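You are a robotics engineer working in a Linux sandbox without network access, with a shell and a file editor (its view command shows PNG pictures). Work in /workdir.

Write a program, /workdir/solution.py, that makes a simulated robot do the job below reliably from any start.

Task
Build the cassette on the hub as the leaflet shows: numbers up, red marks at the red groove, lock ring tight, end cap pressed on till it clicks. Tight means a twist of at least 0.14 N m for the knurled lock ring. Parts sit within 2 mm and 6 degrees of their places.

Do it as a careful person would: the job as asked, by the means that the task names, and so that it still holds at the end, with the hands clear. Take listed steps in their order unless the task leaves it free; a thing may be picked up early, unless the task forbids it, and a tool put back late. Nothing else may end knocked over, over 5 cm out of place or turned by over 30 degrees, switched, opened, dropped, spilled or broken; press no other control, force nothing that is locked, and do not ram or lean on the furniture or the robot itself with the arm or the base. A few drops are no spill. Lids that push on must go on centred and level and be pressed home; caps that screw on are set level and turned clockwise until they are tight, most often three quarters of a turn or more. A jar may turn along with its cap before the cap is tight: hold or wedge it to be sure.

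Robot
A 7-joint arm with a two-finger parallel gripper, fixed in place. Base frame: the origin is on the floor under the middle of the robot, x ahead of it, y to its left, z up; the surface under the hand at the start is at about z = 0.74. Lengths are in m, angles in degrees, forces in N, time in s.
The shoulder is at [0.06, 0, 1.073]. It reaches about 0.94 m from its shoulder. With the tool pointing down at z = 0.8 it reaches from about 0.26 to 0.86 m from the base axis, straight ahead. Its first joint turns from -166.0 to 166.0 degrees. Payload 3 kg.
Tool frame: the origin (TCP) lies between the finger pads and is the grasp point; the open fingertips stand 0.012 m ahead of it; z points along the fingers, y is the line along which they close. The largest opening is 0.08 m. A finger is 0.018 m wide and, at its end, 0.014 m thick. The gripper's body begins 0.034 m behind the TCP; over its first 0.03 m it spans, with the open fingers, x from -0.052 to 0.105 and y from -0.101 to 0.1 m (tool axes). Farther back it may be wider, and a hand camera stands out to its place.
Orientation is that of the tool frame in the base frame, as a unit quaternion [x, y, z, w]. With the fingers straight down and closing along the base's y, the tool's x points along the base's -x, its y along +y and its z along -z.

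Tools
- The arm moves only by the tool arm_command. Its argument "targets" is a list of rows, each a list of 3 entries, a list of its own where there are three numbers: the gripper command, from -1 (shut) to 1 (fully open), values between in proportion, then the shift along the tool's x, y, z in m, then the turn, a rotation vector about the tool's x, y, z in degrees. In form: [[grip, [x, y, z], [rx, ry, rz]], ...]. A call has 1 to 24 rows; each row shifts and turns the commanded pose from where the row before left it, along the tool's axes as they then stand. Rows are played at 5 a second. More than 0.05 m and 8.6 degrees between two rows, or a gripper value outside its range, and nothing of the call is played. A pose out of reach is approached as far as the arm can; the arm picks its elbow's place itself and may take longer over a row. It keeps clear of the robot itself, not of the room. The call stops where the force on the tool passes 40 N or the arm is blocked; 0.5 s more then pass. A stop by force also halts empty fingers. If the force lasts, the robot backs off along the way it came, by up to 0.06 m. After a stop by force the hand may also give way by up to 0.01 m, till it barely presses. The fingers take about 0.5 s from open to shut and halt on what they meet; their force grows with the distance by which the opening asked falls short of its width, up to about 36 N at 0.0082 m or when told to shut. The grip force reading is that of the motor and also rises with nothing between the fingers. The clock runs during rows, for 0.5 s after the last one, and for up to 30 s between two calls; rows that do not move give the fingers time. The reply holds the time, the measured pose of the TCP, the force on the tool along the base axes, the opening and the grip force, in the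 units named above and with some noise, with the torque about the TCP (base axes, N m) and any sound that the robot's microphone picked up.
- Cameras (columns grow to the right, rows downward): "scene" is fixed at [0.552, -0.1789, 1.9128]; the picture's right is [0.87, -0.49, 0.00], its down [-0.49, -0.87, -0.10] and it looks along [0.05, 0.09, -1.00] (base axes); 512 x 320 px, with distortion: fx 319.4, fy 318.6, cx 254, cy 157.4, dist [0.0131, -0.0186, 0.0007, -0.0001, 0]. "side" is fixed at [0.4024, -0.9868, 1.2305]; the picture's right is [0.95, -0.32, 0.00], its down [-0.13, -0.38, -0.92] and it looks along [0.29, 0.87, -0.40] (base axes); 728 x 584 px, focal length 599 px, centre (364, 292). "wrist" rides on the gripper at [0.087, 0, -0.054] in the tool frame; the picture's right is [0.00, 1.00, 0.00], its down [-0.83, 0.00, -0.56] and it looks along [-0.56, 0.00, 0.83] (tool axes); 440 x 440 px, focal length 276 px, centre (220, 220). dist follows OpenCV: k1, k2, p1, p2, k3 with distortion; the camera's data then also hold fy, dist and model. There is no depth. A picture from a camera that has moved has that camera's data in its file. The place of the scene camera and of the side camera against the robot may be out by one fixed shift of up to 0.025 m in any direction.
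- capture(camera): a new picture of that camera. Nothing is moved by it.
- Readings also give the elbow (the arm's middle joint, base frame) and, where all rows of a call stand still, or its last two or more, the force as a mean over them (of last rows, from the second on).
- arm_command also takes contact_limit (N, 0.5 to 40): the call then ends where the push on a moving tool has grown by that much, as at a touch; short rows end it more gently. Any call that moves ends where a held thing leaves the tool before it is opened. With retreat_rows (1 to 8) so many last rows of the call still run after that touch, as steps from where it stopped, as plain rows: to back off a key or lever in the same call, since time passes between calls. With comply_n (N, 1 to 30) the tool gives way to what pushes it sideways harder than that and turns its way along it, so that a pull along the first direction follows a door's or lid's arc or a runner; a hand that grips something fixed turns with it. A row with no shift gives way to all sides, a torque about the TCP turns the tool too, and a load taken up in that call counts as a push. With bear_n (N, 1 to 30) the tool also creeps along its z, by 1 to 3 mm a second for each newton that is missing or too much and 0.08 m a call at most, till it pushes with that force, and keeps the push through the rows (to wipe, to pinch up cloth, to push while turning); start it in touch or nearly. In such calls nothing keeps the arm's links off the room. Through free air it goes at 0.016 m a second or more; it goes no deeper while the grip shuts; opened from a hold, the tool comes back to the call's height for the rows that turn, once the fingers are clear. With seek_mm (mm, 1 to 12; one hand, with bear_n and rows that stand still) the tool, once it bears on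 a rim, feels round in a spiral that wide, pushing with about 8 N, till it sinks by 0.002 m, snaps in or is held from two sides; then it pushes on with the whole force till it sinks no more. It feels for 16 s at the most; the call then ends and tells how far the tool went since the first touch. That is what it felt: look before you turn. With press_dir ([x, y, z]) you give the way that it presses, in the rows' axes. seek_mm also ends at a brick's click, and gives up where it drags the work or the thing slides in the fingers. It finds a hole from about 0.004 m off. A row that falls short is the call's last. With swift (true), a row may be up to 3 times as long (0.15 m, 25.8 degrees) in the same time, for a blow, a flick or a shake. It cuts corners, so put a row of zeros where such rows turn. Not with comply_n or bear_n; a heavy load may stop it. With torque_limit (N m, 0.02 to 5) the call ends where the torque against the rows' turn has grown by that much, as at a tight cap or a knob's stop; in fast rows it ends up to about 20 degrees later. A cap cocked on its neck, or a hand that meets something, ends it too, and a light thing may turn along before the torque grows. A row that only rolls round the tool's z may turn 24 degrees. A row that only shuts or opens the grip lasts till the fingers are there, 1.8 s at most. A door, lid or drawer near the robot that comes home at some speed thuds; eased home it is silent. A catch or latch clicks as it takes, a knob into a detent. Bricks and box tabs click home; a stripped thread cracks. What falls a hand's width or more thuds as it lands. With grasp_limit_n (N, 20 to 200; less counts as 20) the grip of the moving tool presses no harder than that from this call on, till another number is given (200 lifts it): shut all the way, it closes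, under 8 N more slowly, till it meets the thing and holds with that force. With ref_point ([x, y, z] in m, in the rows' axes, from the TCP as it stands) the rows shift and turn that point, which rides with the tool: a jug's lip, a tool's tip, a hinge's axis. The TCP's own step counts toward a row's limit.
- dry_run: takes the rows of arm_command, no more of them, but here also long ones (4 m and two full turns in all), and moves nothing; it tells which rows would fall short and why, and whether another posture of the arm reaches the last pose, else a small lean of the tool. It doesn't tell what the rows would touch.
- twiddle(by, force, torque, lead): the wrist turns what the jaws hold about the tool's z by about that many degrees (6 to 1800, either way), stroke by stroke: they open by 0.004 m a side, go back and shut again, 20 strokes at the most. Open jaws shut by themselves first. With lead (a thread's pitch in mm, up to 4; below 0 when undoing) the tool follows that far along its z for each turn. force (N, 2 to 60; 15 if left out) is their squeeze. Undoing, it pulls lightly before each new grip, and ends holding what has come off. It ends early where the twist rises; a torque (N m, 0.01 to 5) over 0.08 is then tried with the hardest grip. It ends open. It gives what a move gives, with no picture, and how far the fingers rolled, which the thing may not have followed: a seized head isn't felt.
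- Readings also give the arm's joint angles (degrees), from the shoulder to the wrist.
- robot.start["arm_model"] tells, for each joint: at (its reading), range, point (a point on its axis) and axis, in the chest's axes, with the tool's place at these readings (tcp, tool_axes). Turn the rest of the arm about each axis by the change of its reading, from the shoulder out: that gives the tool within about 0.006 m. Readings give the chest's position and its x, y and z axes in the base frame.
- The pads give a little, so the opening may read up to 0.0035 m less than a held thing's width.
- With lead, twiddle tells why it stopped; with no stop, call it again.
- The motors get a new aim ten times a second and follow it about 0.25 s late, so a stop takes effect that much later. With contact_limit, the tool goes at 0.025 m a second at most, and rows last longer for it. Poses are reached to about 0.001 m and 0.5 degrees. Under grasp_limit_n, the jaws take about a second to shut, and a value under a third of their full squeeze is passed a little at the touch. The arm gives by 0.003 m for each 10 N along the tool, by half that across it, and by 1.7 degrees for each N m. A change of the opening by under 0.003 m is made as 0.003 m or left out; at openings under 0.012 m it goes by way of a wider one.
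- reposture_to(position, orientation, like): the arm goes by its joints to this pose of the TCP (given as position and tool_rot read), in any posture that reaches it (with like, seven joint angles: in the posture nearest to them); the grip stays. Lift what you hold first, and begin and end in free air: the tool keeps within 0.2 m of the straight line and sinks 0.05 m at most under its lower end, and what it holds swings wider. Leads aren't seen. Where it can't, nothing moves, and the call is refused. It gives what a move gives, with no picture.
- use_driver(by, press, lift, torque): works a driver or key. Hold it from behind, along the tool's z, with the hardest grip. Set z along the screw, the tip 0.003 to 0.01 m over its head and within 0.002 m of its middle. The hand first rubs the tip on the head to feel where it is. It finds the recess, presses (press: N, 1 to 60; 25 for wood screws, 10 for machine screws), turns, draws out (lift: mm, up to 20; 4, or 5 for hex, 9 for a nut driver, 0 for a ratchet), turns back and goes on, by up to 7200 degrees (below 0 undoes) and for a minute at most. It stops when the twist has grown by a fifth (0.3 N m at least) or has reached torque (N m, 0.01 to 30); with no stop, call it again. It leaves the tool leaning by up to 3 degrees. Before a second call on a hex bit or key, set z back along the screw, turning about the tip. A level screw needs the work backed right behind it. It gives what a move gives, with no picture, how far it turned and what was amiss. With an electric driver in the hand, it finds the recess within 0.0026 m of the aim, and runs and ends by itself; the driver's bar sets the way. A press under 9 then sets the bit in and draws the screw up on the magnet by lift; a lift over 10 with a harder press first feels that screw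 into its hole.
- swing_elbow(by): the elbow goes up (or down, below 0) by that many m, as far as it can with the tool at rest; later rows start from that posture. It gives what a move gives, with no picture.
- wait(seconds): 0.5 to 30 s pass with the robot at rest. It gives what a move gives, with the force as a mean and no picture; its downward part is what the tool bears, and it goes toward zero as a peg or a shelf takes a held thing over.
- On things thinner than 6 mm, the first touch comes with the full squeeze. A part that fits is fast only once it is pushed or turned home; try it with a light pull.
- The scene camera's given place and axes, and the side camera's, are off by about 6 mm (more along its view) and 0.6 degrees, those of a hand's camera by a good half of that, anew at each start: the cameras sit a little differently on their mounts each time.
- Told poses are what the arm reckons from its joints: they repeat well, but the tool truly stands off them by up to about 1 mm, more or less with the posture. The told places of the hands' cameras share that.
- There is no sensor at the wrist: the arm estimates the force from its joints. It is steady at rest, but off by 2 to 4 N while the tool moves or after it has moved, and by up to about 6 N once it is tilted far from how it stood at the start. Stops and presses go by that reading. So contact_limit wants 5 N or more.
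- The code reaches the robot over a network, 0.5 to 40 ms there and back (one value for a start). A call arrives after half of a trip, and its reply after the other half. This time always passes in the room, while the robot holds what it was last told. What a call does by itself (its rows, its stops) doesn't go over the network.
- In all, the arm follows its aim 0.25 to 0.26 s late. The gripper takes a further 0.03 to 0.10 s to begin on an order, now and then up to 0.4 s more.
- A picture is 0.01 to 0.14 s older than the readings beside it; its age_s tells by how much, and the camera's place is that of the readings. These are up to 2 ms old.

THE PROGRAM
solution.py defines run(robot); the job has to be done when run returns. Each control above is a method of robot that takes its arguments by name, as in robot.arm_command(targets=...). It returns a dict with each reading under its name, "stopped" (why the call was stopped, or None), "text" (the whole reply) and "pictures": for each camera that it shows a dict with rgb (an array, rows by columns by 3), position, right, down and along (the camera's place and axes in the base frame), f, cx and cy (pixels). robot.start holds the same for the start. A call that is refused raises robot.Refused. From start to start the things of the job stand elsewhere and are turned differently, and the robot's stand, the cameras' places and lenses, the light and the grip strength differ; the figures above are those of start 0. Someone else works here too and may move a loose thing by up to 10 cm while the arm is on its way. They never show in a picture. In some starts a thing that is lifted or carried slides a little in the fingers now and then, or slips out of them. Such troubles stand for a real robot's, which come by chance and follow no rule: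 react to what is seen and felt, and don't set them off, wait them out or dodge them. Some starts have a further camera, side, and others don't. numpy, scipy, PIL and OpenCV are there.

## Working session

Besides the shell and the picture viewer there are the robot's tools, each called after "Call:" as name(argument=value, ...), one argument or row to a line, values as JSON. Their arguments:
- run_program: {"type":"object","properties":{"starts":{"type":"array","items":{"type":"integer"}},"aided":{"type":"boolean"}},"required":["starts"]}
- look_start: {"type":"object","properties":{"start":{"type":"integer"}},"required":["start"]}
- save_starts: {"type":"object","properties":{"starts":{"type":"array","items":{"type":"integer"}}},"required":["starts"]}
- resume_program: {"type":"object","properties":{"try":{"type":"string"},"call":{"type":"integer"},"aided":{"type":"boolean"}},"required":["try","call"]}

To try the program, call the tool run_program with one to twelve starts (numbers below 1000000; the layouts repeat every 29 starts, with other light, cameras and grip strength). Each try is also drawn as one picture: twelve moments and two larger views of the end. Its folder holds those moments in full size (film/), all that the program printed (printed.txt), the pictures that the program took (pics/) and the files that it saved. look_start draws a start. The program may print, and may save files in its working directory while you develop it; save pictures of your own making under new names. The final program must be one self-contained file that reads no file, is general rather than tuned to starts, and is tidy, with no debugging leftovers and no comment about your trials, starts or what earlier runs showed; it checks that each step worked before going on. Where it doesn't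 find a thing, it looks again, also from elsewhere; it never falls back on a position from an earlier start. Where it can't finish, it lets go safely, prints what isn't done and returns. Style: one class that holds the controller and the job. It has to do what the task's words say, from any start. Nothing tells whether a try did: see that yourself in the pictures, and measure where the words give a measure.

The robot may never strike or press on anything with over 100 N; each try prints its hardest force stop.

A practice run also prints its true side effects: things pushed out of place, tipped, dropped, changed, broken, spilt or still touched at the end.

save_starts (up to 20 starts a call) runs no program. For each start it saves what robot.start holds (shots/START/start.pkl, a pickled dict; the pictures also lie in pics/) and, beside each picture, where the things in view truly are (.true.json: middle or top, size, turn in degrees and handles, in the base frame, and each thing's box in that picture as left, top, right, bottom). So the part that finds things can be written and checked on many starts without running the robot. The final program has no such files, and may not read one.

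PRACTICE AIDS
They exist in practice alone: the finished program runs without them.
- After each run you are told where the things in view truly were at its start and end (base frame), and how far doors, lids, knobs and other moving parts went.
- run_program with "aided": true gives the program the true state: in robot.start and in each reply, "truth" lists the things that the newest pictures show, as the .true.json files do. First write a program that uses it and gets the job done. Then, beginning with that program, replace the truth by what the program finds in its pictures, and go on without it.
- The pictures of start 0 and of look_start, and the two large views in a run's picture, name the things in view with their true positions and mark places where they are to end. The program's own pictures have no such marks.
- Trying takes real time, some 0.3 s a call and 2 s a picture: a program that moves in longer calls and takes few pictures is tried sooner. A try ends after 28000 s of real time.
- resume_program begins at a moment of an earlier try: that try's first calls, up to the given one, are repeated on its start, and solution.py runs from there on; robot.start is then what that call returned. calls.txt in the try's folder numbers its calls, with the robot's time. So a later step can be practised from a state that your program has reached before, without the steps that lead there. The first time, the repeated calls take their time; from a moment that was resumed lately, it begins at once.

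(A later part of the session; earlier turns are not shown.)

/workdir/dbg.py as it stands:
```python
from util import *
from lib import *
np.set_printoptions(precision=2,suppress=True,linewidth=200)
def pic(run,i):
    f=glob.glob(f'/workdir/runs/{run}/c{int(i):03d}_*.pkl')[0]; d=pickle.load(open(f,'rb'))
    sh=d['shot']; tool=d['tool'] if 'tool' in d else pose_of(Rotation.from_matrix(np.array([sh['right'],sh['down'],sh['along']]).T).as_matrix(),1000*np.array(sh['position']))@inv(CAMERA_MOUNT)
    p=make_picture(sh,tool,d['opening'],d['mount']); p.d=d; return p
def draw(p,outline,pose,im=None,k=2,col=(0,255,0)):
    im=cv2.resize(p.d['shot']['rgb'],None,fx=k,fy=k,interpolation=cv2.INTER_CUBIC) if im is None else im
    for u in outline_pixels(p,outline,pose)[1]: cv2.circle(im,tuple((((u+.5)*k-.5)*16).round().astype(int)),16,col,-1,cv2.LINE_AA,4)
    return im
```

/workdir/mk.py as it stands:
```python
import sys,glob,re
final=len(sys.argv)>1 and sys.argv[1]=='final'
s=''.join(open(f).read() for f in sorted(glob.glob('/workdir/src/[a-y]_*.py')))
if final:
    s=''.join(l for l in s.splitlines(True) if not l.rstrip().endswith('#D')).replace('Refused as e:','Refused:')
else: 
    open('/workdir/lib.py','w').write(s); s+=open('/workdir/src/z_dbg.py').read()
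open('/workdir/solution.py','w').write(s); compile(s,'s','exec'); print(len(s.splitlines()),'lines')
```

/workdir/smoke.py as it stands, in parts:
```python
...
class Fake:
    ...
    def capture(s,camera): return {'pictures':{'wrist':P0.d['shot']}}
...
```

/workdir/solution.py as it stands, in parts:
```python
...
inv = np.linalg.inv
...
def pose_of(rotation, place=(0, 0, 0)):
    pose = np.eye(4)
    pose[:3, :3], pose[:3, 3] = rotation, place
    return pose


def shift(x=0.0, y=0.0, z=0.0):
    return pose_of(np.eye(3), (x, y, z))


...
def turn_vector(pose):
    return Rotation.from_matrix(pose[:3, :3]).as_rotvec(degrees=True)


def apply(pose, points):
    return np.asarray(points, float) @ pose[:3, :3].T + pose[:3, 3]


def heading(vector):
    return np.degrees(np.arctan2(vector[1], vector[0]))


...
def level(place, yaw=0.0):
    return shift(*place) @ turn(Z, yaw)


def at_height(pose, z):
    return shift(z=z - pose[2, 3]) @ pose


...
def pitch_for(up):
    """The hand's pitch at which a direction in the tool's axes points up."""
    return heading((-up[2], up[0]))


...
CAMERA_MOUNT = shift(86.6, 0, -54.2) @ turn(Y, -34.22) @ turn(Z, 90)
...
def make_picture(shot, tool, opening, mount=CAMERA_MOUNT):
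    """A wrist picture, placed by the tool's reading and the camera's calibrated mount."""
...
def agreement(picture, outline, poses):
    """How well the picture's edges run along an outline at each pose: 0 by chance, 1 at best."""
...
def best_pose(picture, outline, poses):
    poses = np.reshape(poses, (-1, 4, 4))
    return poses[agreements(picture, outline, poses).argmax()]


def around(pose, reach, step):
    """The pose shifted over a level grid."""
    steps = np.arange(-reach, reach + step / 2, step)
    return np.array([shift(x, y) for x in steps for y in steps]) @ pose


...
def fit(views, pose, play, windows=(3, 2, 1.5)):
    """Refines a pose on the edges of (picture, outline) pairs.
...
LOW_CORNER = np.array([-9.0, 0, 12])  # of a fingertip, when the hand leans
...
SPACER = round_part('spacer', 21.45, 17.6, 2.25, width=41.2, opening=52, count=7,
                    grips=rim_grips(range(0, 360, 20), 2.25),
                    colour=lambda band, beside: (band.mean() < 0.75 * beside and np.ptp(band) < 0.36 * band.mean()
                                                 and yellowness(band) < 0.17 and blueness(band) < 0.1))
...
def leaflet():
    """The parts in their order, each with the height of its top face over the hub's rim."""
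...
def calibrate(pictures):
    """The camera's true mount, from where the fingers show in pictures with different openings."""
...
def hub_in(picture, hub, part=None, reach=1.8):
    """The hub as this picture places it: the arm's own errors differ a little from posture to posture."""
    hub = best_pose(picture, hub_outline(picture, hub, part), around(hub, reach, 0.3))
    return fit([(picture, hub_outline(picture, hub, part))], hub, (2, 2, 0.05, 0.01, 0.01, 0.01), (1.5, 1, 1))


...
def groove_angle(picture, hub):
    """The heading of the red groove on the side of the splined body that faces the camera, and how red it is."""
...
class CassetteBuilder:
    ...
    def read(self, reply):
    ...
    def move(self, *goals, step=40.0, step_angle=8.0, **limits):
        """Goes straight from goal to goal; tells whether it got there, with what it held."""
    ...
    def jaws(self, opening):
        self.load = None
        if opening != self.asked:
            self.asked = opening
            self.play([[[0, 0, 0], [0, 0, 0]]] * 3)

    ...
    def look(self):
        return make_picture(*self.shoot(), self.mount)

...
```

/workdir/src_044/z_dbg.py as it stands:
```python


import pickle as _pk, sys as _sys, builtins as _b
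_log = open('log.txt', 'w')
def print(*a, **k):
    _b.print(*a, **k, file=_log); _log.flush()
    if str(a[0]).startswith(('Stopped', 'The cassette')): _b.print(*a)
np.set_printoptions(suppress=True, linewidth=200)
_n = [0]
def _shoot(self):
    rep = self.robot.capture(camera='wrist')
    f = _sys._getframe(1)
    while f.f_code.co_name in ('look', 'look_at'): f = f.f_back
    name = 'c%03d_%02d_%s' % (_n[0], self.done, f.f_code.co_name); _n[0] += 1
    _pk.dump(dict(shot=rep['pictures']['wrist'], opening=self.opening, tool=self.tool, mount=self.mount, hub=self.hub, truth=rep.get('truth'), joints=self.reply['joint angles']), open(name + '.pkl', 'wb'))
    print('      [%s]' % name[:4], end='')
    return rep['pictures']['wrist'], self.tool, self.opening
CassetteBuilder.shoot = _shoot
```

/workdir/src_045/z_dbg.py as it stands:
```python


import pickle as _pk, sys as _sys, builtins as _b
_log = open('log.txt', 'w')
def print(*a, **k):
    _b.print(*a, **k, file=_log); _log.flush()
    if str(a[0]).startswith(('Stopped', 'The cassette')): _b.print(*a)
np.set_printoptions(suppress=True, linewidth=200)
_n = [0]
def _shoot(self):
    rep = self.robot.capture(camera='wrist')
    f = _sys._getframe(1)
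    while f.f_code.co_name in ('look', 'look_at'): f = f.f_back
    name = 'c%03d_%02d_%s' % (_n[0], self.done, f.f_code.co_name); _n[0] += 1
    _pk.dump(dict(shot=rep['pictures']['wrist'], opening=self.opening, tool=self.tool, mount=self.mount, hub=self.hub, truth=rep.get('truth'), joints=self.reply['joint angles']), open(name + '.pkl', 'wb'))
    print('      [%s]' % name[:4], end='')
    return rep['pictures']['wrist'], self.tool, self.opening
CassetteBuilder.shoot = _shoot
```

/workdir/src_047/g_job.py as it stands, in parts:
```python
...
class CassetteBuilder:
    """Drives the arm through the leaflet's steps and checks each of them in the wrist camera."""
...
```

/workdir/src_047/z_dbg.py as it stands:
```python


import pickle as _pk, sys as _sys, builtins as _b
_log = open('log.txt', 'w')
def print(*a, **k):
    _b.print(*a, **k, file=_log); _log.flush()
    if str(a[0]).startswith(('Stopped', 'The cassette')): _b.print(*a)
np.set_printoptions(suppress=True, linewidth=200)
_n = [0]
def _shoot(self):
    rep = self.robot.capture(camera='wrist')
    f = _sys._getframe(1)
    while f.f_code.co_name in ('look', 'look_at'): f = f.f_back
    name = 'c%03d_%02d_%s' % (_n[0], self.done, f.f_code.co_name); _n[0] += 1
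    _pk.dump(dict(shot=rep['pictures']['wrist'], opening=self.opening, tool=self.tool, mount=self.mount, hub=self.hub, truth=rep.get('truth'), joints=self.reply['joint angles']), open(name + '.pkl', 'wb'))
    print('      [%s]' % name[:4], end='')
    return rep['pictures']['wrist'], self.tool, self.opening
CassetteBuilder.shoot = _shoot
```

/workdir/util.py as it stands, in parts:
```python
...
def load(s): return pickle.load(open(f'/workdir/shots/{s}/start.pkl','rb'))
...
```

View /workdir/tmp/v.png

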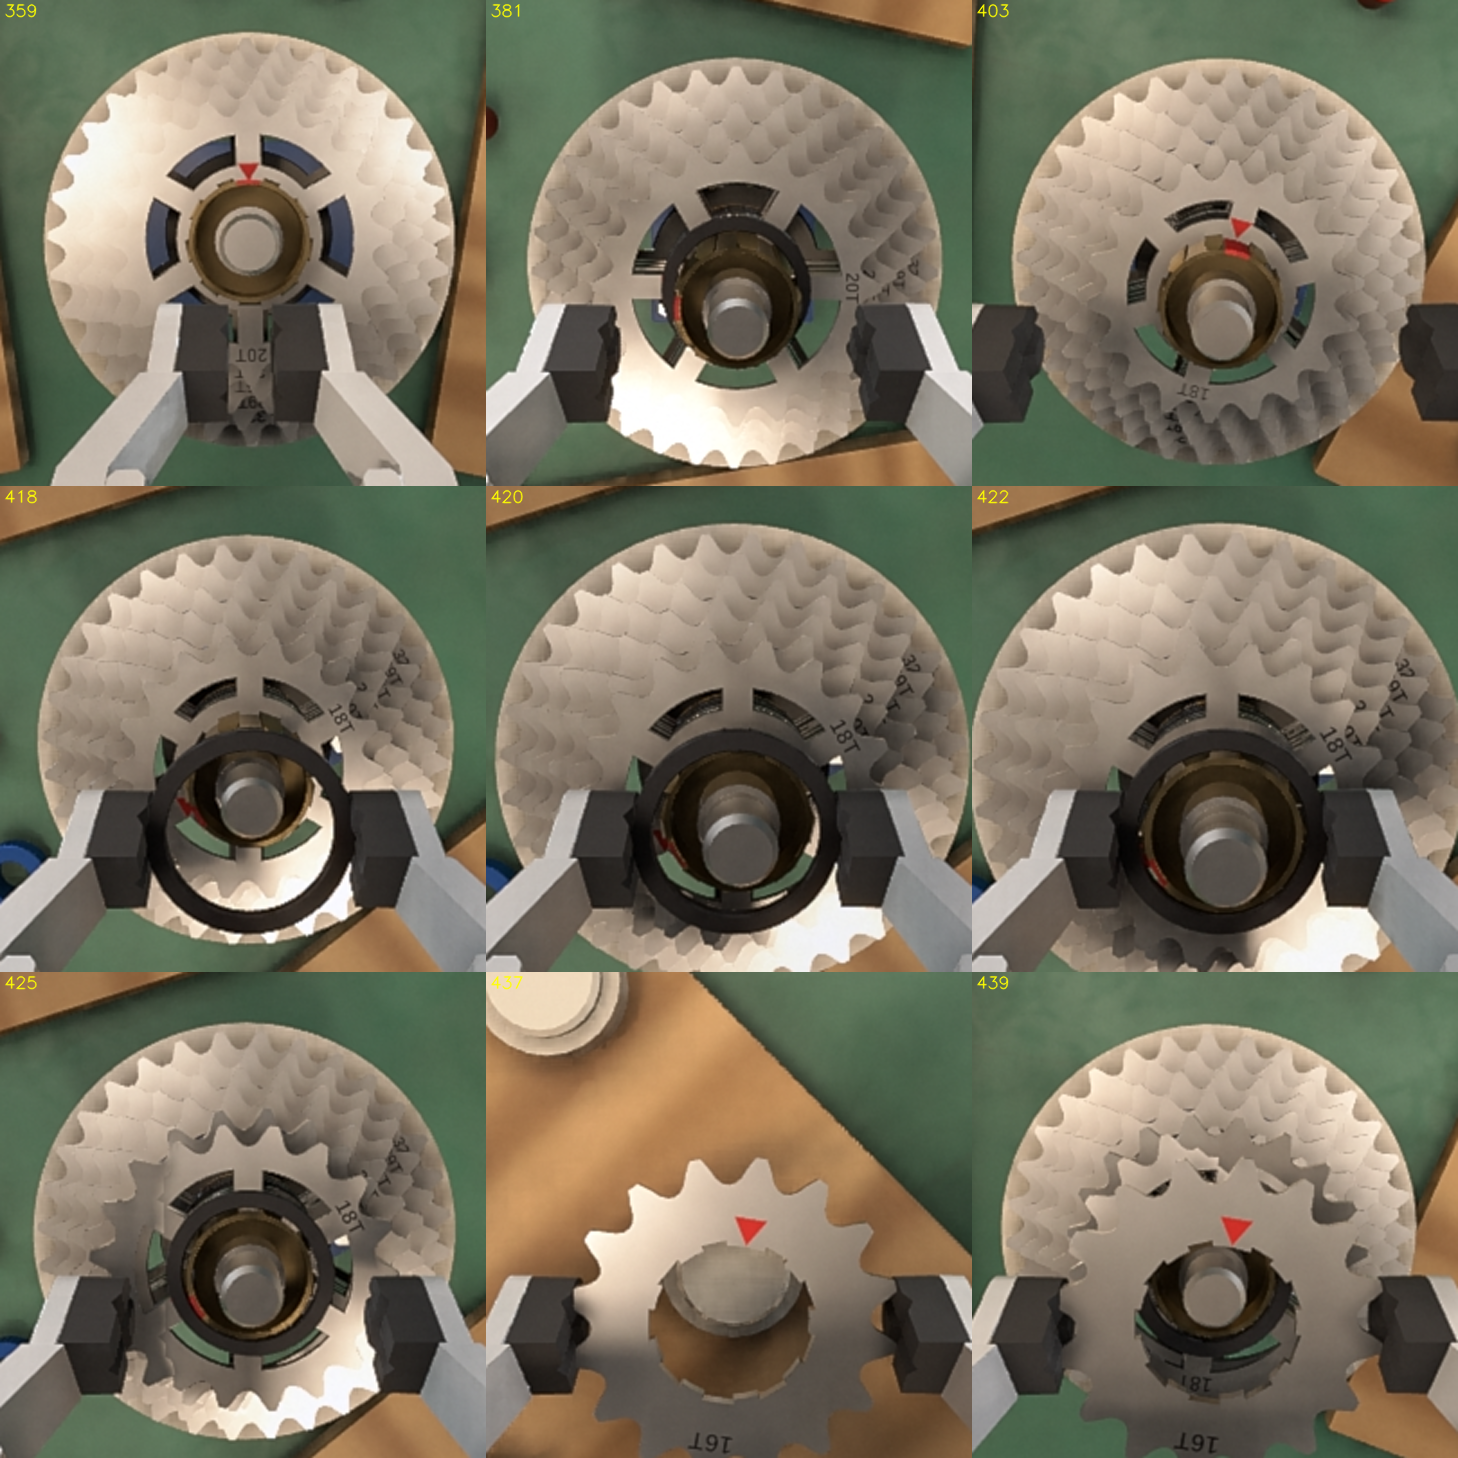

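```bash
cd /workdir && python3 mk.py >/dev/null && cp final_048.py solution.py && cat > fin.py <<'E'
from dbg import *
import builtins
def shot(run,i,opening=80):
    j=json.load(open(f'runs/{run}/pics/{int(i):03d}_wrist.json')); j['rgb']=cv2.imread(f'runs/{run}/pics/{int(i):03d}_wrist.png')[...,::-1].copy()
    tool=pose_of(Rotation.from_matrix(np.array([j['right'],j['down'],j['along']]).T).as_matrix(),1000*np.array(j['position']))@inv(CAMERA_MOUNT)
    return j,tool,opening
def mount_of(run):
    ids=sorted(int(f.split('/')[-1].split('_')[0]) for f in glob.glob(f'runs/{run}/pics/*_wrist.png'))[1:6]
    return calibrate([make_picture(*shot(run,i,o)) for i,o in zip(ids,(80,80,80,45,12))])
E
cat > t159.py <<'E'
from fin import *
run='048_start159'
m,sc=mount_of(run); print(sc,(inv(CAMERA_MOUNT)@m)[:3,3])
steps=leaflet()
for p,t in steps: print(p.name,round(t,2),end='; ')
print()
P=lambda i,o: make_picture(*shot(run,i,o),m)
ps=[P(i,80) for i in (16,21,25,30)]
hub=level((650,-150,889.5))
hs=[hub_in(p,hub,reach=6) for p in ps]; print([h[:3,3] for h in hs])
g=groove_angle(ps[3],hs[3]); print(g)
hub=level(np.mean([h[:3,3] for h in hs],0),g[0])
for i,o in ((356,6),(359,10),(376,41),(378,41),(381,52),(398,73),(400,73),(403,80),(418,41),(420,41),(422,41),(425,52),(439,66)):
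    p=P(i,o); h=hub_in(p,hub)
    low=apply(inv(h)@p.tool,LOW_CORNER)
    print(i,'hub',(h-hub)[:2,3],'low corner',low,'pitch %.0f'%pitch_for(p.tool[2,:3]),'yaw vs groove %.0f'%heading(-(inv(h)@p.tool)[:3,0]))
    for part,top in steps:
        if part.teeth in(23,20,18):
            best=max(((agreement(p,part.outline,q:=best_pose(p,part.outline,around(h@shift(z=top+dz),1.2,0.3))),dz,q) for dz in np.arange(-3,16,1.)),key=lambda x:x[0])
            q=fit([(p,part.outline)],best[2],(1.5,1.5,3,3,3,2))
            print('     ',part.name,'dz %.0f sc %.2f'%(best[1],best[0]),(inv(h@shift(z=top))@q)[:3,3],turn_vector(inv(h)@q),'%.2f'%agreement(p,part.outline,q))
E
python3 t159.py
```

```text
0.8711578583613877 [-1.57 -0.76 -5.7 ]
spoke guard -38.8; gold shim -35.8; 32T sprocket -34.0; spacer -31.75; 29T sprocket -29.95; spacer -27.7; 26T sprocket -25.9; spacer -23.65; 23T sprocket -21.85; spacer -19.6; 20T sprocket -17.8; spacer -15.55; 18T sprocket -13.75; spacer -11.5; 16T sprocket -9.7; spacer -7.45; 14T sprocket -5.65; 12T sprocket -1.55; lock ring 9.3; end cap 23.2; 
[array([ 649.56, -150.85,  889.5 ]), array([ 649.5 , -150.79,  889.5 ]), array([ 649.46, -150.4 ,  889.51]), array([ 649.22, -150.57,  889.5 ])]
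(np.float64(180.75838559477796), np.float32(0.6094173))
356 hub [-0.12 -0.05] low corner [-23.65   0.56  -2.62] pitch 39 yaw vs groove 178
      23T sprocket dz -2 sc 0.28 [-1.27  0.39 -3.1 ] [1.13 1.86 0.15] 0.26
      20T sprocket dz 15 sc 0.55 [ 0.36  0.27 15.16] [ 1.83  2.39 -0.99] 0.61
      18T sprocket dz 14 sc 0.24 [ 0.29  0.22 10.67] [ 0.52  2.6  -0.85] 0.22
359 hub [-0.09 -0.28] low corner [-23.46   0.57  14.79] pitch 39 yaw vs groove 178
      23T sprocket dz -1 sc 0.25 [-0.04  0.03  3.2 ] [-0.56 -2.51 -0.78] 0.20
      20T sprocket dz 0 sc 0.50 [-0.03  0.02  0.86] [ 0.1  -0.79 -0.74] 0.52
      18T sprocket dz 15 sc 0.35 [ 1.21  0.03 16.15] [-0.03 -0.96  0.29] 0.35
376 hub [0.25 0.23] low corner [ 0.03  3.72 -7.18] pitch 29 yaw vs groove 90
      23T sprocket dz -1 sc 0.23 [0.02 0.17 0.12] [-0.41  0.25 -0.7 ] 0.27
      20T sprocket dz 0 sc 0.45 [ 0.03 -0.39  0.25] [-0.35  1.28 -0.46] 0.47
      18T sprocket dz 3 sc 0.21 [1.59 0.21 2.18] [-2.54  5.47  0.82] 0.19
378 hub [0.23 0.28] low corner [  0.39   3.25 -14.98] pitch 31 yaw vs groove 90
      23T sprocket dz -1 sc 0.22 [ 0.14  0.11 -0.03] [-0.42  0.77 -0.64] 0.26
      20T sprocket dz 0 sc 0.41 [ 0.04 -0.31  0.41] [-0.02  0.58 -0.64] 0.44
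      18T sprocket dz 1 sc 0.17 [1.03 1.26 0.26] [ 1.85 -0.09 -0.35] 0.14
381 hub [0.04 0.4 ] low corner [ 0.48  3.61 15.45] pitch 31 yaw vs groove 89
      23T sprocket dz 0 sc 0.25 [-0.04  0.05  2.48] [ 2.31 -1.66 -0.62] 0.23
      20T sprocket dz 0 sc 0.52 [-0.14 -0.35  0.8 ] [ 0.43 -0.08 -0.68] 0.53
      18T sprocket dz -1 sc 0.17 [ 0.06 -1.01 -2.08] [ 0.29  0.08 -0.38] 0.17
398 hub [0.24 0.24] low corner [-3.67 -0.5  -7.61] pitch 29 yaw vs groove -165
      23T sprocket dz 6 sc 0.09 [-0.13  0.22  4.74] [ 2.03  2.65 -0.86] 0.10
      20T sprocket dz -1 sc 0.11 [-0.39 -0.08 -1.02] [ 0.02 -0.96 -0.83] 0.12
      18T sprocket dz 15 sc 0.32 [-0.24  0.46 18.95] [-0.98  0.11 -0.14] 0.70
400 hub [0.04 0.04] low corner [ -3.1   -0.69 -14.94] pitch 30 yaw vs groove -165
      23T sprocket dz -1 sc 0.14 [-0.43 -0.25 -0.78] [ 0.39 -0.78 -0.66] 0.15
      20T sprocket dz 15 sc 0.20 [-0.29  0.07 15.07] [ 0.9   0.47 -0.53] 0.20
      18T sprocket dz 11 sc 0.70 [ 0.08  0.26 11.79] [ 0.14 -0.21 -0.26] 0.71
403 hub [-0.08  0.09] low corner [-2.99 -0.62 15.89] pitch 30 yaw vs groove -165
      23T sprocket dz -1 sc 0.13 [-0.45 -0.07 -0.18] [ 0.32  0.71 -0.85] 0.19
      20T sprocket dz 2 sc 0.17 [-0.32 -0.19  3.74] [-0.26  0.44 -0.51] 0.17
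      18T sprocket dz -1 sc 0.65 [-0.19 -0.15  0.33] [-0.02  0.01 -0.65] 0.68
418 hub [0.49 0.35] low corner [ 3.05  4.45 15.06] pitch 30 yaw vs groove 60
      23T sprocket dz 4 sc 0.15 [0.11 0.17 5.49] [-0.66 -3.51 -0.38] 0.16
      20T sprocket dz -3 sc 0.19 [-0.32  0.3  -0.53] [-2.38  0.71 -0.16] 0.21
      18T sprocket dz 0 sc 0.56 [-0.08 -0.18  0.23] [ 0.31  1.08 -0.54] 0.56
420 hub [0.21 0.2 ] low corner [ 3.14  4.51 -5.41] pitch 30 yaw vs groove 60
      23T sprocket dz 3 sc 0.17 [-0.34  0.16  2.51] [ 1.23 -2.43 -0.36] 0.19
      20T sprocket dz 0 sc 0.20 [-0.17 -0.09  1.74] [-2.88 -1.25 -0.39] 0.20
      18T sprocket dz 0 sc 0.48 [-0.13 -0.34  0.55] [ 0.3   0.39 -0.47] 0.49
422 hub [0.13 0.1 ] low corner [  2.73   4.45 -12.64] pitch 31 yaw vs groove 60
      23T sprocket dz 1 sc 0.15 [-0.01 -0.01  0.19] [-0.62  0.26 -0.81] 0.21
      20T sprocket dz -1 sc 0.19 [-0.06 -0.03  1.61] [-2.74 -0.5  -0.18] 0.18
      18T sprocket dz 0 sc 0.43 [-0.03 -0.38  0.64] [-0.44  0.38 -0.37] 0.43
425 hub [0.25 0.33] low corner [ 3.27  4.8  12.51] pitch 31 yaw vs groove 60
      23T sprocket dz 15 sc 0.10 [-0.44 -0.71 16.01] [-2.27 -2.55  0.19] 0.07
      20T sprocket dz 6 sc 0.21 [0.84 0.38 6.78] [-0.44 -3.79 -1.4 ] 0.26
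      18T sprocket dz 10 sc 0.52 [ 0.32 -0.37 10.28] [ 0.91  4.75 -0.64] 0.64
439 hub [ 0.05 -0.11] low corner [-4.07 -2.4  15.31] pitch 30 yaw vs groove -170
      23T sprocket dz 0 sc 0.08 [-0.39 -0.96  0.25] [ 1.23 -1.21 -0.16] 0.07
      20T sprocket dz 13 sc 0.14 [-0.77 -0.16 13.59] [ 0.47  4.93 -0.87] 0.15
      18T sprocket dz 7 sc 0.19 [ 0.31 -0.37  6.77] [ 0.49 -1.94 -0.16] 0.18
```

```bash
cd /workdir && cat mk.py; ls src; grep -l arm_model src/inject* *.py | head; python3 - <<'E'
import glob
ids=sorted(int(f.split('/')[-1].split('_')[0]) for f in glob.glob('runs/048_start159/pics/*_wrist.png'))[1:]
L=[l.split() for l in open('runs/048_start159/calls.txt')]
caps=[l for l in L if l[3]=='capture']
print(len(ids),len(caps))
for i,c in zip(ids,caps):
    if 400<=i<=441: print(i,c)
E
sed -n 365,390p runs/048_start159/calls.txt
```

```text
import sys,glob,re
final=len(sys.argv)>1 and sys.argv[1]=='final'
s=''.join(open(f).read() for f in sorted(glob.glob('/workdir/src/[a-y]_*.py')))
if final:
    s=''.join(l for l in s.splitlines(True) if not l.rstrip().endswith('#D')).replace('Refused as e:','Refused:')
else: 
    open('/workdir/lib.py','w').write(s); s+=open('/workdir/src/z_dbg.py').read()
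open('/workdir/solution.py','w').write(s); compile(s,'s','exec'); print(len(s.splitlines()),'lines')
a_geo.py
b_pic.py
c_out.py
d_parts.py
e_find.py
f_arm.py
g_job.py
inject.txt
inject2.txt
inject3.txt
z_dbg.py
base3.py
base4.py
final_048.py
lib.py
res.py
solution.py
280 280
400 ['360', '525.0', 's', 'capture']
403 ['363', '528.1', 's', 'capture']
408 ['368', '537.0', 's', 'capture']
410 ['370', '537.7', 's', 'capture']
415 ['375', '543.6', 's', 'capture']
418 ['377', '547.9', 's', 'capture']
420 ['379', '549.7', 's', 'capture']
422 ['381', '553.9', 's', 'capture']
425 ['384', '556.9', 's', 'capture']
430 ['389', '564.8', 's', 'capture']
432 ['391', '565.8', 's', 'capture']
437 ['396', '571.4', 's', 'capture']
439 ['398', '574.6', 's', 'capture']
441 ['400', '576.5', 's', 'capture']
365 532.1 s arm_command
366 535.2 s reposture_to
367 537.0 s arm_command
368 537.0 s capture
369 537.7 s arm_command
370 537.7 s capture
371 540.1 s arm_command
372 541.4 s arm_command
373 542.7 s arm_command
374 543.6 s arm_command
375 543.6 s capture
376 547.9 s arm_command
377 547.9 s capture
378 549.7 s arm_command
379 549.7 s capture
380 553.9 s arm_command
381 553.9 s capture
382 556.0 s arm_command
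383 556.9 s arm_command
384 556.9 s capture
385 559.3 s arm_command
386 560.5 s arm_command
387 562.9 s reposture_to
388 564.8 s arm_command
389 564.8 s capture
390 565.8 s arm_command
```

```bash
cd /workdir && for f in src/inject*; do echo "== $f"; head -c 1200 $f; echo; done | head -120; cat src/a_geo.py | sed -n 1,85p
```

```text
== src/inject.txt


# practice only: let parts fall at random moments of their carry, and go on after a failed step
ATTEMPTS = 9
_count = {}
_play = CassetteBuilder.play
def _pl(self, rows, **limits):
    load = self.load
    if load:
        if not hasattr(load, 'due'):
            key = (self.done, load.part.name); n = _count.get(key, 0)
            load.due = _rng.uniform(*WHEN) if _rng.random() < RATE(load.part) * (1 if n == 0 else 0.15) else np.inf
            _count[key] = n + 1
        if load.due < 0.2 * len(rows):
            n = max(0, min(int(load.due / 0.2), 21)); zero = [[0, 0, 0], [0, 0, 0]]
            shut, wide = float(np.clip(self.asked / 40 - 1, -1, 1)), min(1.0, (load.part.width + 5) / 40 - 1)
            rest = (rows[n:] + [zero] * 3)[:3]
            self.read(self.robot.arm_command(targets=[[shut, *r] for r in rows[:n]] + [[wide, *r] for r in rest]))
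            self.aim = self.tool
            print('    INJECT', load.part.name, (self.tool @ load.pose)[:3, 3].round())
            load.due = np.inf
            _play(self, [zero] * 3)
            self.reply['stopped'] = 'the held thing left the tool'
            return False
        load.due -= 0.2 * len(rows) + 0.5
    return _
== src/inject2.txt


# practice only: turn parts over, topple or misplace them on purpose, and see whether they are recovered
def _get(self, part, most=9):
    for n in range(most):
        if self.fetch(self.locate(part)): return n + 1
    raise RuntimeError('not recovered')
def _flip_test(self, part):
    self.begin(part); seen = self.locate(part); seen.upturned = True
    self.fetch(seen)
    print('    INJECT flipped', np.round(self.last_at))
    n = _get(self, part)
    self.set_aside(self.home - Z * part.thickness)
    self.sightings.append(seen)
    return n
def _near_test(self, part):
    self.begin(part); seen = self.locate(part)
    spot = self.arm.points[0] * [1, 1, 0] + apply(turn(Z, self.azimuth(self.hub[:3, 3]) + _rng.uniform(-10, 10)), (_rng.uniform(275, 305), 0, TABLE))
    spot[0] = max(spot[0], self.hub[0, 3] - 370)
    grips = part.grips; part.grips = [g for g in grips if abs(lean(g[1] @ turn(X, 180)) - 30) < 1]
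    grip = self.choose_grip(seen); part.grips = grips
    if self.take(seen, grip): self.set_aside(spot)
    print('    INJECT near', np.round(self.last_at))
    n = _get(self, part)
    self.set_aside(seen.pose[:3, 3] * [1, 1, 0] + Z * TABLE)
    self.sightings.insert(0, s
== src/inject3.txt


# practice only: stand the end cap on its other end first, in some starts
_make_room = CassetteBuilder.make_room
def _mr(self, part):
    _make_room(self, part)
    if part is not END_CAP or int(self.robot.start['pictures']['wrist']['rgb'].sum()) % 2: return
    grips = part.grips
    try:
        seen = self.noted(part); seen.upturned = True; spot = self.free_spot(seen); seen.upturned = False
        part.grips = [g for g in grips if abs(pitch_for(inv(g[1])[:3, 2]) + 20) < 1]
        if not self.take(seen, self.choose_grip(seen)): raise RuntimeError('no take')
        self.turn_over(spot, pitch_for(self.load.pose[:3, 2]) + 90)
        seen = self.locate(part)
        print('    INJECT laid', seen.pose[:3, 2].round(2), 'top was', _up[0].round(2))
        if seen.pose[:3, 2] @ _up[0] > 0: seen.pose = seen.pose @ shift(z=-part.thickness) @ turn(X, 180); seen.pose = seen.pose @ turn(Z, heading(seen.pose[2, :2]))
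        part.grips = [g for g in grips if pitch_for(inv(g[1])[:3, 2]) > 50]
        self.fetch(seen)
        seen = self.locate(part)
        print('The cassette test: cap inverted, lean', round(lean(seen.pose)))
    except Exception as e:
        import traceback; print('  
"""Builds the 12-32 cassette on its hub, guided by the wrist camera.

Lengths are in millimetres and angles in degrees; poses are 4 x 4 matrices.
A part's frame lies in the middle of its top face, with x towards its red mark.
The hub's frame lies in the middle of the splined body's rim, with x towards the red groove.
"""
from itertools import product
from types import SimpleNamespace as Record

import cv2
import numpy as np
from scipy.ndimage import maximum_filter1d
from scipy.spatial.transform import Rotation

X, Y, Z = np.eye(3)
inv = np.linalg.inv
norm = np.linalg.norm


# ---------------------------------------------------------------- poses

def pose_of(rotation, place=(0, 0, 0)):
    pose = np.eye(4)
    pose[:3, :3], pose[:3, 3] = rotation, place
    return pose


def shift(x=0.0, y=0.0, z=0.0):
    return pose_of(np.eye(3), (x, y, z))


def turn(axis, angle=1.0):
    """A turn about an axis; without an angle, the axis is a rotation vector in degrees."""
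    return pose_of(cv2.Rodrigues(np.radians(np.multiply(axis, angle), dtype=float))[0])


def turn_vector(pose):
    return Rotation.from_matrix(pose[:3, :3]).as_rotvec(degrees=True)


def apply(pose, points):
    return np.asarray(points, float) @ pose[:3, :3].T + pose[:3, 3]


def heading(vector):
    return np.degrees(np.arctan2(vector[1], vector[0]))


def lean(pose):
    """How far the pose's z stands from upright."""
    return np.degrees(np.arccos(min(pose[2, 2], 1.0)))


def wrap(angle):
    return (angle + 180) % 360 - 180


def level(place, yaw=0.0):
    return shift(*place) @ turn(Z, yaw)


def at_height(pose, z):
    return shift(z=z - pose[2, 3]) @ pose


def hand(yaw, pitch):
    """Fingers down; the hand leans by pitch towards yaw, and the camera stands on the other side."""
    return turn(Z, yaw) @ turn(Y, 180 + pitch)


def pitch_for(up):
    """The hand's pitch at which a direction in the tool's axes points up."""
    return heading((-up[2], up[0]))


def gap(pose, other):
    """How far two poses are apart: millimetres plus degrees."""
    return norm((pose - other)[:3, 3]) + norm(turn_vector(inv(pose) @ other))


def between(start, goal, step, step_angle):
    """Poses along the straight way from start to goal, the goal included."""
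    way, swing = goal[:3, 3] - start[:3, 3], turn_vector(inv(start) @ goal)
    count = int(max(1, np.ceil(norm(way) / step), np.ceil(norm(swing) / step_angle)))
    return [shift(*way * share) @ start @ turn(swing, share) for share in np.arange(1, count + 1) / count]
```

```bash
cd /workdir && cat res.py | tail -30; cat > exp_head.txt <<'E'


import pickle as _pk
def _setup(robot, done):
    self = CassetteBuilder.__new__(CassetteBuilder)
    class R:
        start = _pk.load(open('/workdir/runs_start159.pkl', 'rb'))
    return self
E
rm exp_head.txt; ls shots | head -40 | tr '\n' ' '
```

```text
        keep=[s for s in b.sightings if s.part.lies_at<ON_PEG or all(norm(h[:2]-s.pose[:2,3])>15 for h in hov)]
        pre=log.split('\n* ')[0]
        for s in keep:
            if s.part.lies_at<ON_PEG:
                z=[np.array(list(map(float,m.split()))) for m in re.findall(r'INSPECT.*?-> \[(.*?)\]',pre)]
                z=[q for q in z if abs(q[2]-s.part.lies_at)<3.4]
                if z: s.pose=level(z[-1])
        m=re.findall(r'(?:LOST [^\[]*|INSPECT.*?-> )\[(.*?)\]',log); last=np.array(list(map(float,m[-1].split())))
        pickle.dump(dict(hub=b.hub.tolist(),mount=b.mount.tolist(),hue=b.table_hue.tolist(),pegs=[p.tolist() for p in b.pegs],done=done,last=last.tolist(),
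            sight=[(s.part.name,s.pose.tolist()) for s in keep],model=json.loads(json.dumps(R.start['arm_model'],default=lambda x:x.tolist())),tool=d['tool'][:3,3].tolist()),open(cache,'wb'))
    S[a]=pickle.load(open(cache,'rb')); print(run,'call',call-1,'done',done)
open('solution.py','a').write('''
STATES = %r
def run(robot):
    S = min(STATES.values(), key=lambda s: norm(np.array(s['tool']) - 1000 * np.array(robot.start['position'])))
    robot.start['arm_model'] = S['model']
    b = CassetteBuilder(robot)
    P = {p.name: p for p, _ in b.steps}
    b.hub, b.mount, b.table_hue, b.pegs, b.done, b.last_at, b.rounds = np.array(S['hub']), np.array(S['mount']), np.array(S['hue']), [np.array(p) for p in S['pegs']], S['done'], np.array(S['last']), 1
    b.sightings = [Record(part=P[n], pose=np.array(p), score=1, picture=None, upturned=False) for n, p in S['sight']]
    b.asked = b.opening
    try:
        for part, top in b.steps[b.done:b.done + 1 + %d]:
            print('*', part.name, b.reply['clock'])
            (b.screw_on if part is LOCK_RING else b.press_on if part is END_CAP else b.stack)(part, top)
            b.done, b.last_at = b.done + 1, None
        print('The cassette step is done')
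    except RuntimeError as e: print('Stopped', e)
    b.move(at_height(b.aim, max(b.aim[2, 3], TRAVEL + 40)))
''' % (S,more))
0 1 10 11 12 13 14 15 16 17 18 19 2 20 21 22 23 24 25 26 27 28 3 4 5 6 7 8 9 
```

```bash
cd /workdir && cat > mkexp.py <<'E'
import subprocess,sys
subprocess.run(['python3','mk.py'])
from fin import *
run='048_start159'
m,sc=mount_of(run)
model=json.loads(json.dumps(load(0)['arm_model'],default=lambda x:x.tolist())) if callable(globals().get('load')) else None
hub=level((649.44,-150.65,889.5),180.76)
open('solution.py','a').write('''
def _start(robot):
    robot.start['arm_model'] = %r
    b = CassetteBuilder(robot)
    b.hub, b.mount, b.done, b.rounds = np.array(%r), np.array(%r), 13, 1
    b.asked = SPACER.squeeze
    b.last_at = b.hub[:3, 3]
    return b
def tell(b, what):
    r = b.robot.capture(camera='wrist'); b.look()
    print(what, 'low', apply(inv(b.hub) @ b.tool, LOW_CORNER).round(2), 'op %%.1f' %% b.opening, b.reply.get('finger_force'), b.reply['ft_force'], b.reply.get('stopped'))
    print('     ', [(t.get('name'), t.get('middle') or t.get('top')) for t in r.get('truth') or []][:0], b.reply.get('text', '')[:400])
''' % (model,hub.tolist(),m.tolist())+open(sys.argv[1]).read())
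E
cat > exp1.txt <<'E'
def run(robot):
    b = _start(robot)
    tell(b, 'start')
    b.jaws(52)
    tell(b, 'opened')
    b.move(at_height(b.aim, b.hub[2, 3] + 30), step=10)
    tell(b, 'risen')
E
python3 mkexp.py exp1.txt; tail -22 solution.py | cut -c1-200
```

```text
1650 lines
    print('      [%s]' % name[:4], end='')
    return rep['pictures']['wrist'], self.tool, self.opening
CassetteBuilder.shoot = _shoot

def _start(robot):
    robot.start['arm_model'] = {'at': [27.92, -13.07, 0.92, 120.07, 0.19, 72.97, 28.8], 'range': [[-164.0, 164.0], [-99.0, 99.0], [-164.0, 164.0], [6.0, 174.0], [-164.0, 164.0], [-33.0, 179.0], [-209.
    b = CassetteBuilder(robot)
    b.hub, b.mount, b.done, b.rounds = np.array([[-0.9999120277790478, 0.013264113343632734, 0.0, 649.44], [-0.013264113343632734, -0.9999120277790478, 0.0, -150.65], [0.0, 0.0, 0.9999999999999999, 88
    b.asked = SPACER.squeeze
    b.last_at = b.hub[:3, 3]
    return b
def tell(b, what):
    r = b.robot.capture(camera='wrist'); b.look()
    print(what, 'low', apply(inv(b.hub) @ b.tool, LOW_CORNER).round(2), 'op %.1f' % b.opening, b.reply.get('finger_force'), b.reply['ft_force'], b.reply.get('stopped'))
    print('     ', [(t.get('name'), t.get('middle') or t.get('top')) for t in r.get('truth') or []][:0], b.reply.get('text', '')[:400])
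def run(robot):
    b = _start(robot)
    tell(b, 'start')
    b.jaws(52)
    tell(b, 'opened')
    b.move(at_height(b.aim, b.hub[2, 3] + 30), step=10)
    tell(b, 'risen')
```

Call:
resume_program(
  try="048_start159",
  call=380,
  aided=true,
)

```text
start 159: the program ran to its end; ended at 556 s after 8 calls; force stops 0; side effects: none; picture: runs/049_start159/film.png
truly, at the start (base frame, m): spoke guard middle [0.757, 0.201, 0.765], turned -102.0 degrees; gold shim middle [0.642, 0.143, 0.765], turned -102.0 degrees; thirty-two tooth sprocket middle [0.721, -0.376, 0.765], turned -115.0 degrees; black spacer middle [0.481, 0.034, 0.765], turned -102.0 degrees; twenty-nine tooth sprocket middle [0.732, 0.037, 0.765], turned -52.0 degrees; black spacer middle [0.497, 0.108, 0.765], turned -102.0 degrees; twenty-six tooth sprocket middle [0.763, -0.526, 0.765], turned -60.0 degrees; black spacer middle [0.488, -0.352, 0.765], turned -80.0 degrees; twenty-three tooth sprocket middle [0.587, 0.053, 0.765], turned -127.0 degrees; black spacer middle [0.501, -0.426, 0.765], turned -80.0 degrees; twenty tooth sprocket middle [0.639, -0.573, 0.765], turned -20.0 degrees; black spacer middle [0.514, -0.5, 0.765], turned -80.0 degrees; eighteen tooth sprocket middle [0.622, 0.261, 0.765], turned -72.0 degrees; black spacer middle [0.528, -0.573, 0.765], turned -80.0 degrees; sixteen tooth sprocket middle [0.579, -0.354, 0.765], turned -135.0 degrees; black spacer middle [0.527, 0.25, 0.765], turned -102.0 degrees
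truly, at the end (base frame, m): spoke guard middle [0.65, -0.15, 0.85], turned -120.0 degrees; gold shim middle [0.65, -0.151, 0.853], turned -141.0 degrees; thirty-two tooth sprocket middle [0.65, -0.15, 0.855], turned -90.0 degrees; black spacer middle [0.481, 0.034, 0.765], turned -102.0 degrees; twenty-nine tooth sprocket middle [0.65, -0.15, 0.859], turned -90.0 degrees; black spacer middle [0.649, -0.15, 0.87], turned -171.0 degrees; twenty-six tooth sprocket middle [0.65, -0.15, 0.863], turned -90.0 degrees; black spacer middle [0.651, -0.15, 0.865], turned -27.0 degrees; twenty-three tooth sprocket middle [0.65, -0.15, 0.868], turned -90.0 degrees; black spacer middle [0.651, -0.15, 0.857], turned -30.0 degrees; twenty tooth sprocket middle [0.65, -0.15, 0.872], turned -90.0 degrees; black spacer middle [0.651, -0.151, 0.874], turned -27.0 degrees; eighteen tooth sprocket middle [0.65, -0.15, 0.876], turned -90.0 degrees; black spacer middle [0.65, -0.151, 0.878], turned -60.0 degrees; sixteen tooth sprocket middle [0.579, -0.355, 0.765], turned -135.0 degrees; black spacer middle [0.649, -0.15, 0.861], turned 169.0 degrees
```

```bash
cd /workdir; cat runs/049_start159/log.txt; tail -9 runs/049_start159/calls.txt
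```

```text
      [c000]start low [  2.15   3.96 -12.72] op 41.7 39.5 [-0.1, 2.0, 3.3] None
      [] clock: 553.9
position: [0.648, -0.1532, 0.8917]
tool_rot: [0.832, 0.486, 0.232, -0.13]
ft_force: [-0.1, 2.0, 3.3]
ft_torque: [-0.05, 0.09, -0.03]
opening: 0.0417
finger_force: 39.5
joint angles: [-33.0, 24.2, 13.7, 116.9, 39.7, 41.0, 67.9]
elbow: [0.2409, -0.0942, 1.3281]
joints allow a turn about the tool's z of: [50.0, -340.0]
chest position: [0.0, 0.0001, 1.0729]
chest axes: [[1.0, 0.0, 0.0], [
      [c001]opened low [  2.15   4.26 -12.62] op 51.6 0.1 [-0.3, 1.5, 4.1] None
      [] clock: 555.1
position: [0.648, -0.1535, 0.8918]
tool_rot: [0.832, 0.486, 0.232, -0.13]
ft_force: [-0.3, 1.5, 4.1]
mean force: [-0.26, 1.58, 3.97]
ft_torque: [0.02, 0.16, 0.07]
opening: 0.0516
finger_force: 0.1
joint angles: [-33.0, 24.2, 13.7, 116.9, 39.7, 41.1, 67.9]
elbow: [0.2409, -0.0942, 1.3281]
joints allow a turn about the tool's z of: [50.0, -340.0]
chest position: [-0.0001, 0.0001, 1.0729
      [c002]risen low [ 2.76  4.45 13.68] op 51.9 0.0 [-0.5, -1.0, 0.3] None
      [] clock: 556.2
position: [0.6474, -0.1537, 0.9181]
tool_rot: [0.832, 0.486, 0.232, -0.13]
ft_force: [-0.5, -1.0, 0.3]
ft_torque: [0.17, 0.19, -0.05]
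opening: 0.0519
finger_force: 0.0
joint angles: [-32.9, 21.2, 13.2, 117.1, 38.8, 43.7, 69.8]
elbow: [0.2289, -0.087, 1.3392]
joints allow a turn about the tool's z of: [50.0, -340.0]
chest position: [0.0, 0.0001, 1.0729]
chest axes: [[1.0, 0.0, 0.0], [0
380 553.9 s arm_command
381 553.9 s capture
382 554.0 s capture
383 555.1 s arm_command
384 555.1 s capture
385 555.1 s capture
386 556.2 s arm_command
387 556.2 s capture
388 556.2 s capture
```

```bash
cd /workdir && cat > exp1.txt <<'E'
def run(robot):
    b = _start(robot)
    b.move(shift(z=-0.6) @ b.aim)
    tell(b, 'start')
    b.jaws(52)
    tell(b, 'opened')
    b.move(at_height(b.aim, b.hub[2, 3] + 30), step=10)
    tell(b, 'risen')
E
python3 mkexp.py exp1.txt
```

```text
1650 lines
```

Call:
resume_program(
  try="048_start159",
  call=380,
)

```text
start 159: the program ran to its end; ended at 557 s after 9 calls; force stops 0; side effects: none; picture: runs/050_start159/film.png
truly, at the start (base frame, m): spoke guard middle [0.757, 0.201, 0.765], turned -102.0 degrees; gold shim middle [0.642, 0.143, 0.765], turned -102.0 degrees; thirty-two tooth sprocket middle [0.721, -0.376, 0.765], turned -115.0 degrees; black spacer middle [0.481, 0.034, 0.765], turned -102.0 degrees; twenty-nine tooth sprocket middle [0.732, 0.037, 0.765], turned -52.0 degrees; black spacer middle [0.497, 0.108, 0.765], turned -102.0 degrees; twenty-six tooth sprocket middle [0.763, -0.526, 0.765], turned -60.0 degrees; black spacer middle [0.488, -0.352, 0.765], turned -80.0 degrees; twenty-three tooth sprocket middle [0.587, 0.053, 0.765], turned -127.0 degrees; black spacer middle [0.501, -0.426, 0.765], turned -80.0 degrees; twenty tooth sprocket middle [0.639, -0.573, 0.765], turned -20.0 degrees; black spacer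 middle [0.514, -0.5, 0.765], turned -80.0 degrees; eighteen tooth sprocket middle [0.622, 0.261, 0.765], turned -72.0 degrees; black spacer middle [0.528, -0.573, 0.765], turned -80.0 degrees; sixteen tooth sprocket middle [0.579, -0.354, 0.765], turned -135.0 degrees; black spacer middle [0.527, 0.25, 0.765], turned -102.0 degrees
truly, at the end (base frame, m): spoke guard middle [0.65, -0.15, 0.85], turned -120.0 degrees; thirty-two tooth sprocket middle [0.65, -0.15, 0.855], turned -90.0 degrees; black spacer middle [0.481, 0.034, 0.765], turned -102.0 degrees; twenty-nine tooth sprocket middle [0.65, -0.15, 0.859], turned -90.0 degrees; twenty-six tooth sprocket middle [0.65, -0.15, 0.863], turned -90.0 degrees; black spacer middle [0.651, -0.15, 0.865], turned -27.0 degrees; twenty-three tooth sprocket middle [0.65, -0.15, 0.868], turned -90.0 degrees; black spacer middle [0.651, -0.15, 0.857], turned -30.0 degrees; twenty tooth sprocket middle [0.65, -0.15, 0.872], turned -90.0 degrees; black spacer middle [0.651, -0.151, 0.874], turned -27.0 degrees; eighteen tooth sprocket middle [0.65, -0.15, 0.876], turned -90.0 degrees; black spacer middle [0.65, -0.151, 0.878], turned -59.0 degrees; sixteen tooth sprocket middle [0.579, -0.355, 0.765], turned -135.0 degrees; fourteen tooth sprocket middle [0.559, 0.166, 0.765], turned -87.0 degrees; twelve tooth sprocket middle [0.604, -0.467, 0.766], turned -100.0 degrees; knurled lock ring middle [0.489, -0.176, 0.747], turned -2.0 degrees
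```

```bash
cd /workdir; grep -E "low|STOP|HEARD" runs/050_start159/log.txt
```

```text
      [c000]start low [  2.15   4.06 -12.72] op 41.7 39.3 [0.0, 1.9, 3.8] None
joints allow a turn about the tool's z of: [50.0, -340.0]
      [c001]opened low [  2.15   4.36 -12.62] op 51.6 0.1 [0.0, 1.2, 4.2] None
joints allow a turn about the tool's z of: [50.0, -340.0]
      [c002]risen low [ 2.26  3.75 14.18] op 51.9 0.1 [-1.6, -0.3, 1.1] None
joints allow a turn about the tool's z of: [50.0, -340.0]
```

```bash
cd /workdir && cat > exp1.txt <<'E'
def run(robot):
    import time
    b = _start(robot)
    time.sleep(0.5)
    for n in range(6):
        b.jaws(52)
        print('opened', n, apply(inv(b.hub) @ b.tool, LOW_CORNER).round(2), b.opening, b.reply['ft_force'], b.reply['stopped'], b.reply['clock'])
        if b.reply['stopped'] or abs(b.opening - 52) > 2: break
        b.jaws(34)
        b.move(shift(z=-0.5) @ b.aim)
        time.sleep(0.5)
    tell(b, 'opened')
    b.jaws(52)
    b.move(at_height(b.aim, b.hub[2, 3] + 30), step=10)
    tell(b, 'risen')
E
python3 mkexp.py exp1.txt
```

```text
1650 lines
```

Call:
resume_program(
  try="048_start159",
  call=380,
)

```text
start 159: the program ran to its end; ended at 585 s after 24 calls; force stops 0; side effects: none; picture: runs/051_start159/film.png
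truly, at the start (base frame, m): spoke guard middle [0.757, 0.201, 0.765], turned -102.0 degrees; gold shim middle [0.642, 0.143, 0.765], turned -102.0 degrees; thirty-two tooth sprocket middle [0.721, -0.376, 0.765], turned -115.0 degrees; black spacer middle [0.481, 0.034, 0.765], turned -102.0 degrees; twenty-nine tooth sprocket middle [0.732, 0.037, 0.765], turned -52.0 degrees; black spacer middle [0.497, 0.108, 0.765], turned -102.0 degrees; twenty-six tooth sprocket middle [0.763, -0.526, 0.765], turned -60.0 degrees; black spacer middle [0.488, -0.352, 0.765], turned -80.0 degrees; twenty-three tooth sprocket middle [0.587, 0.053, 0.765], turned -127.0 degrees; black spacer middle [0.501, -0.426, 0.765], turned -80.0 degrees; twenty tooth sprocket middle [0.639, -0.573, 0.765], turned -20.0 degrees; black spacer middle [0.514, -0.5, 0.765], turned -80.0 degrees; eighteen tooth sprocket middle [0.622, 0.261, 0.765], turned -72.0 degrees; black spacer middle [0.528, -0.573, 0.765], turned -80.0 degrees; sixteen tooth sprocket middle [0.579, -0.354, 0.765], turned -135.0 degrees; black spacer middle [0.527, 0.25, 0.765], turned -102.0 degrees
truly, at the end (base frame, m): spoke guard middle [0.65, -0.15, 0.85], turned -120.0 degrees; thirty-two tooth sprocket middle [0.65, -0.15, 0.855], turned -90.0 degrees; black spacer middle [0.481, 0.034, 0.765], turned -102.0 degrees; twenty-nine tooth sprocket middle [0.65, -0.15, 0.859], turned -90.0 degrees; twenty-six tooth sprocket middle [0.65, -0.15, 0.863], turned -90.0 degrees; black spacer middle [0.65, -0.15, 0.865], turned -27.0 degrees; twenty-three tooth sprocket middle [0.65, -0.15, 0.867], turned -90.0 degrees; black spacer middle [0.65, -0.15, 0.857], turned -30.0 degrees; twenty tooth sprocket middle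 [0.65, -0.15, 0.871], turned -90.0 degrees; black spacer middle [0.65, -0.149, 0.878], turned -24.0 degrees; eighteen tooth sprocket middle [0.65, -0.149, 0.882], turned -90.0 degrees; black spacer middle [0.65, -0.152, 0.88], turned -60.0 degrees; sixteen tooth sprocket middle [0.579, -0.355, 0.765], turned -135.0 degrees; fourteen tooth sprocket middle [0.559, 0.166, 0.765], turned -87.0 degrees; twelve tooth sprocket middle [0.604, -0.467, 0.766], turned -100.0 degrees; knurled lock ring middle [0.489, -0.176, 0.747], turned -2.0 degrees
```

```bash
cd /workdir; grep -E "opened|risen|STOP|HEARD" runs/051_start159/log.txt
```

```text
opened 0 [  2.17   4.15 -12.62] 51.6 [-0.4, 1.7, 4.1] None 555.7
opened 1 [  3.31   6.18 -10.41] 52.2 [-0.4, 0.3, 1.1] None 560.1
opened 2 [  3.32   6.15 -10.11] 52.5 [-1.4, -0.2, -0.1] None 564.8
opened 3 [  3.43   6.35 -10.11] 52.5 [-1.8, 0.5, -0.7] None 569.5
opened 4 [  3.36   6.34 -11.31] 51.6 [-1.2, 0.8, 0.0] None 573.7
opened 5 [  3.4    6.48 -10.31] 52.5 [-1.9, 0.9, 0.0] None 578.4
      [c000]opened low [ 1.79  4.68 -3.52] op 34.8 1.9 [-3.9, 4.9, 28.2] None
      [c001]risen low [ 2.66  4.12 14.39] op 52.2 0.1 [-1.3, 0.8, 0.3] None
```

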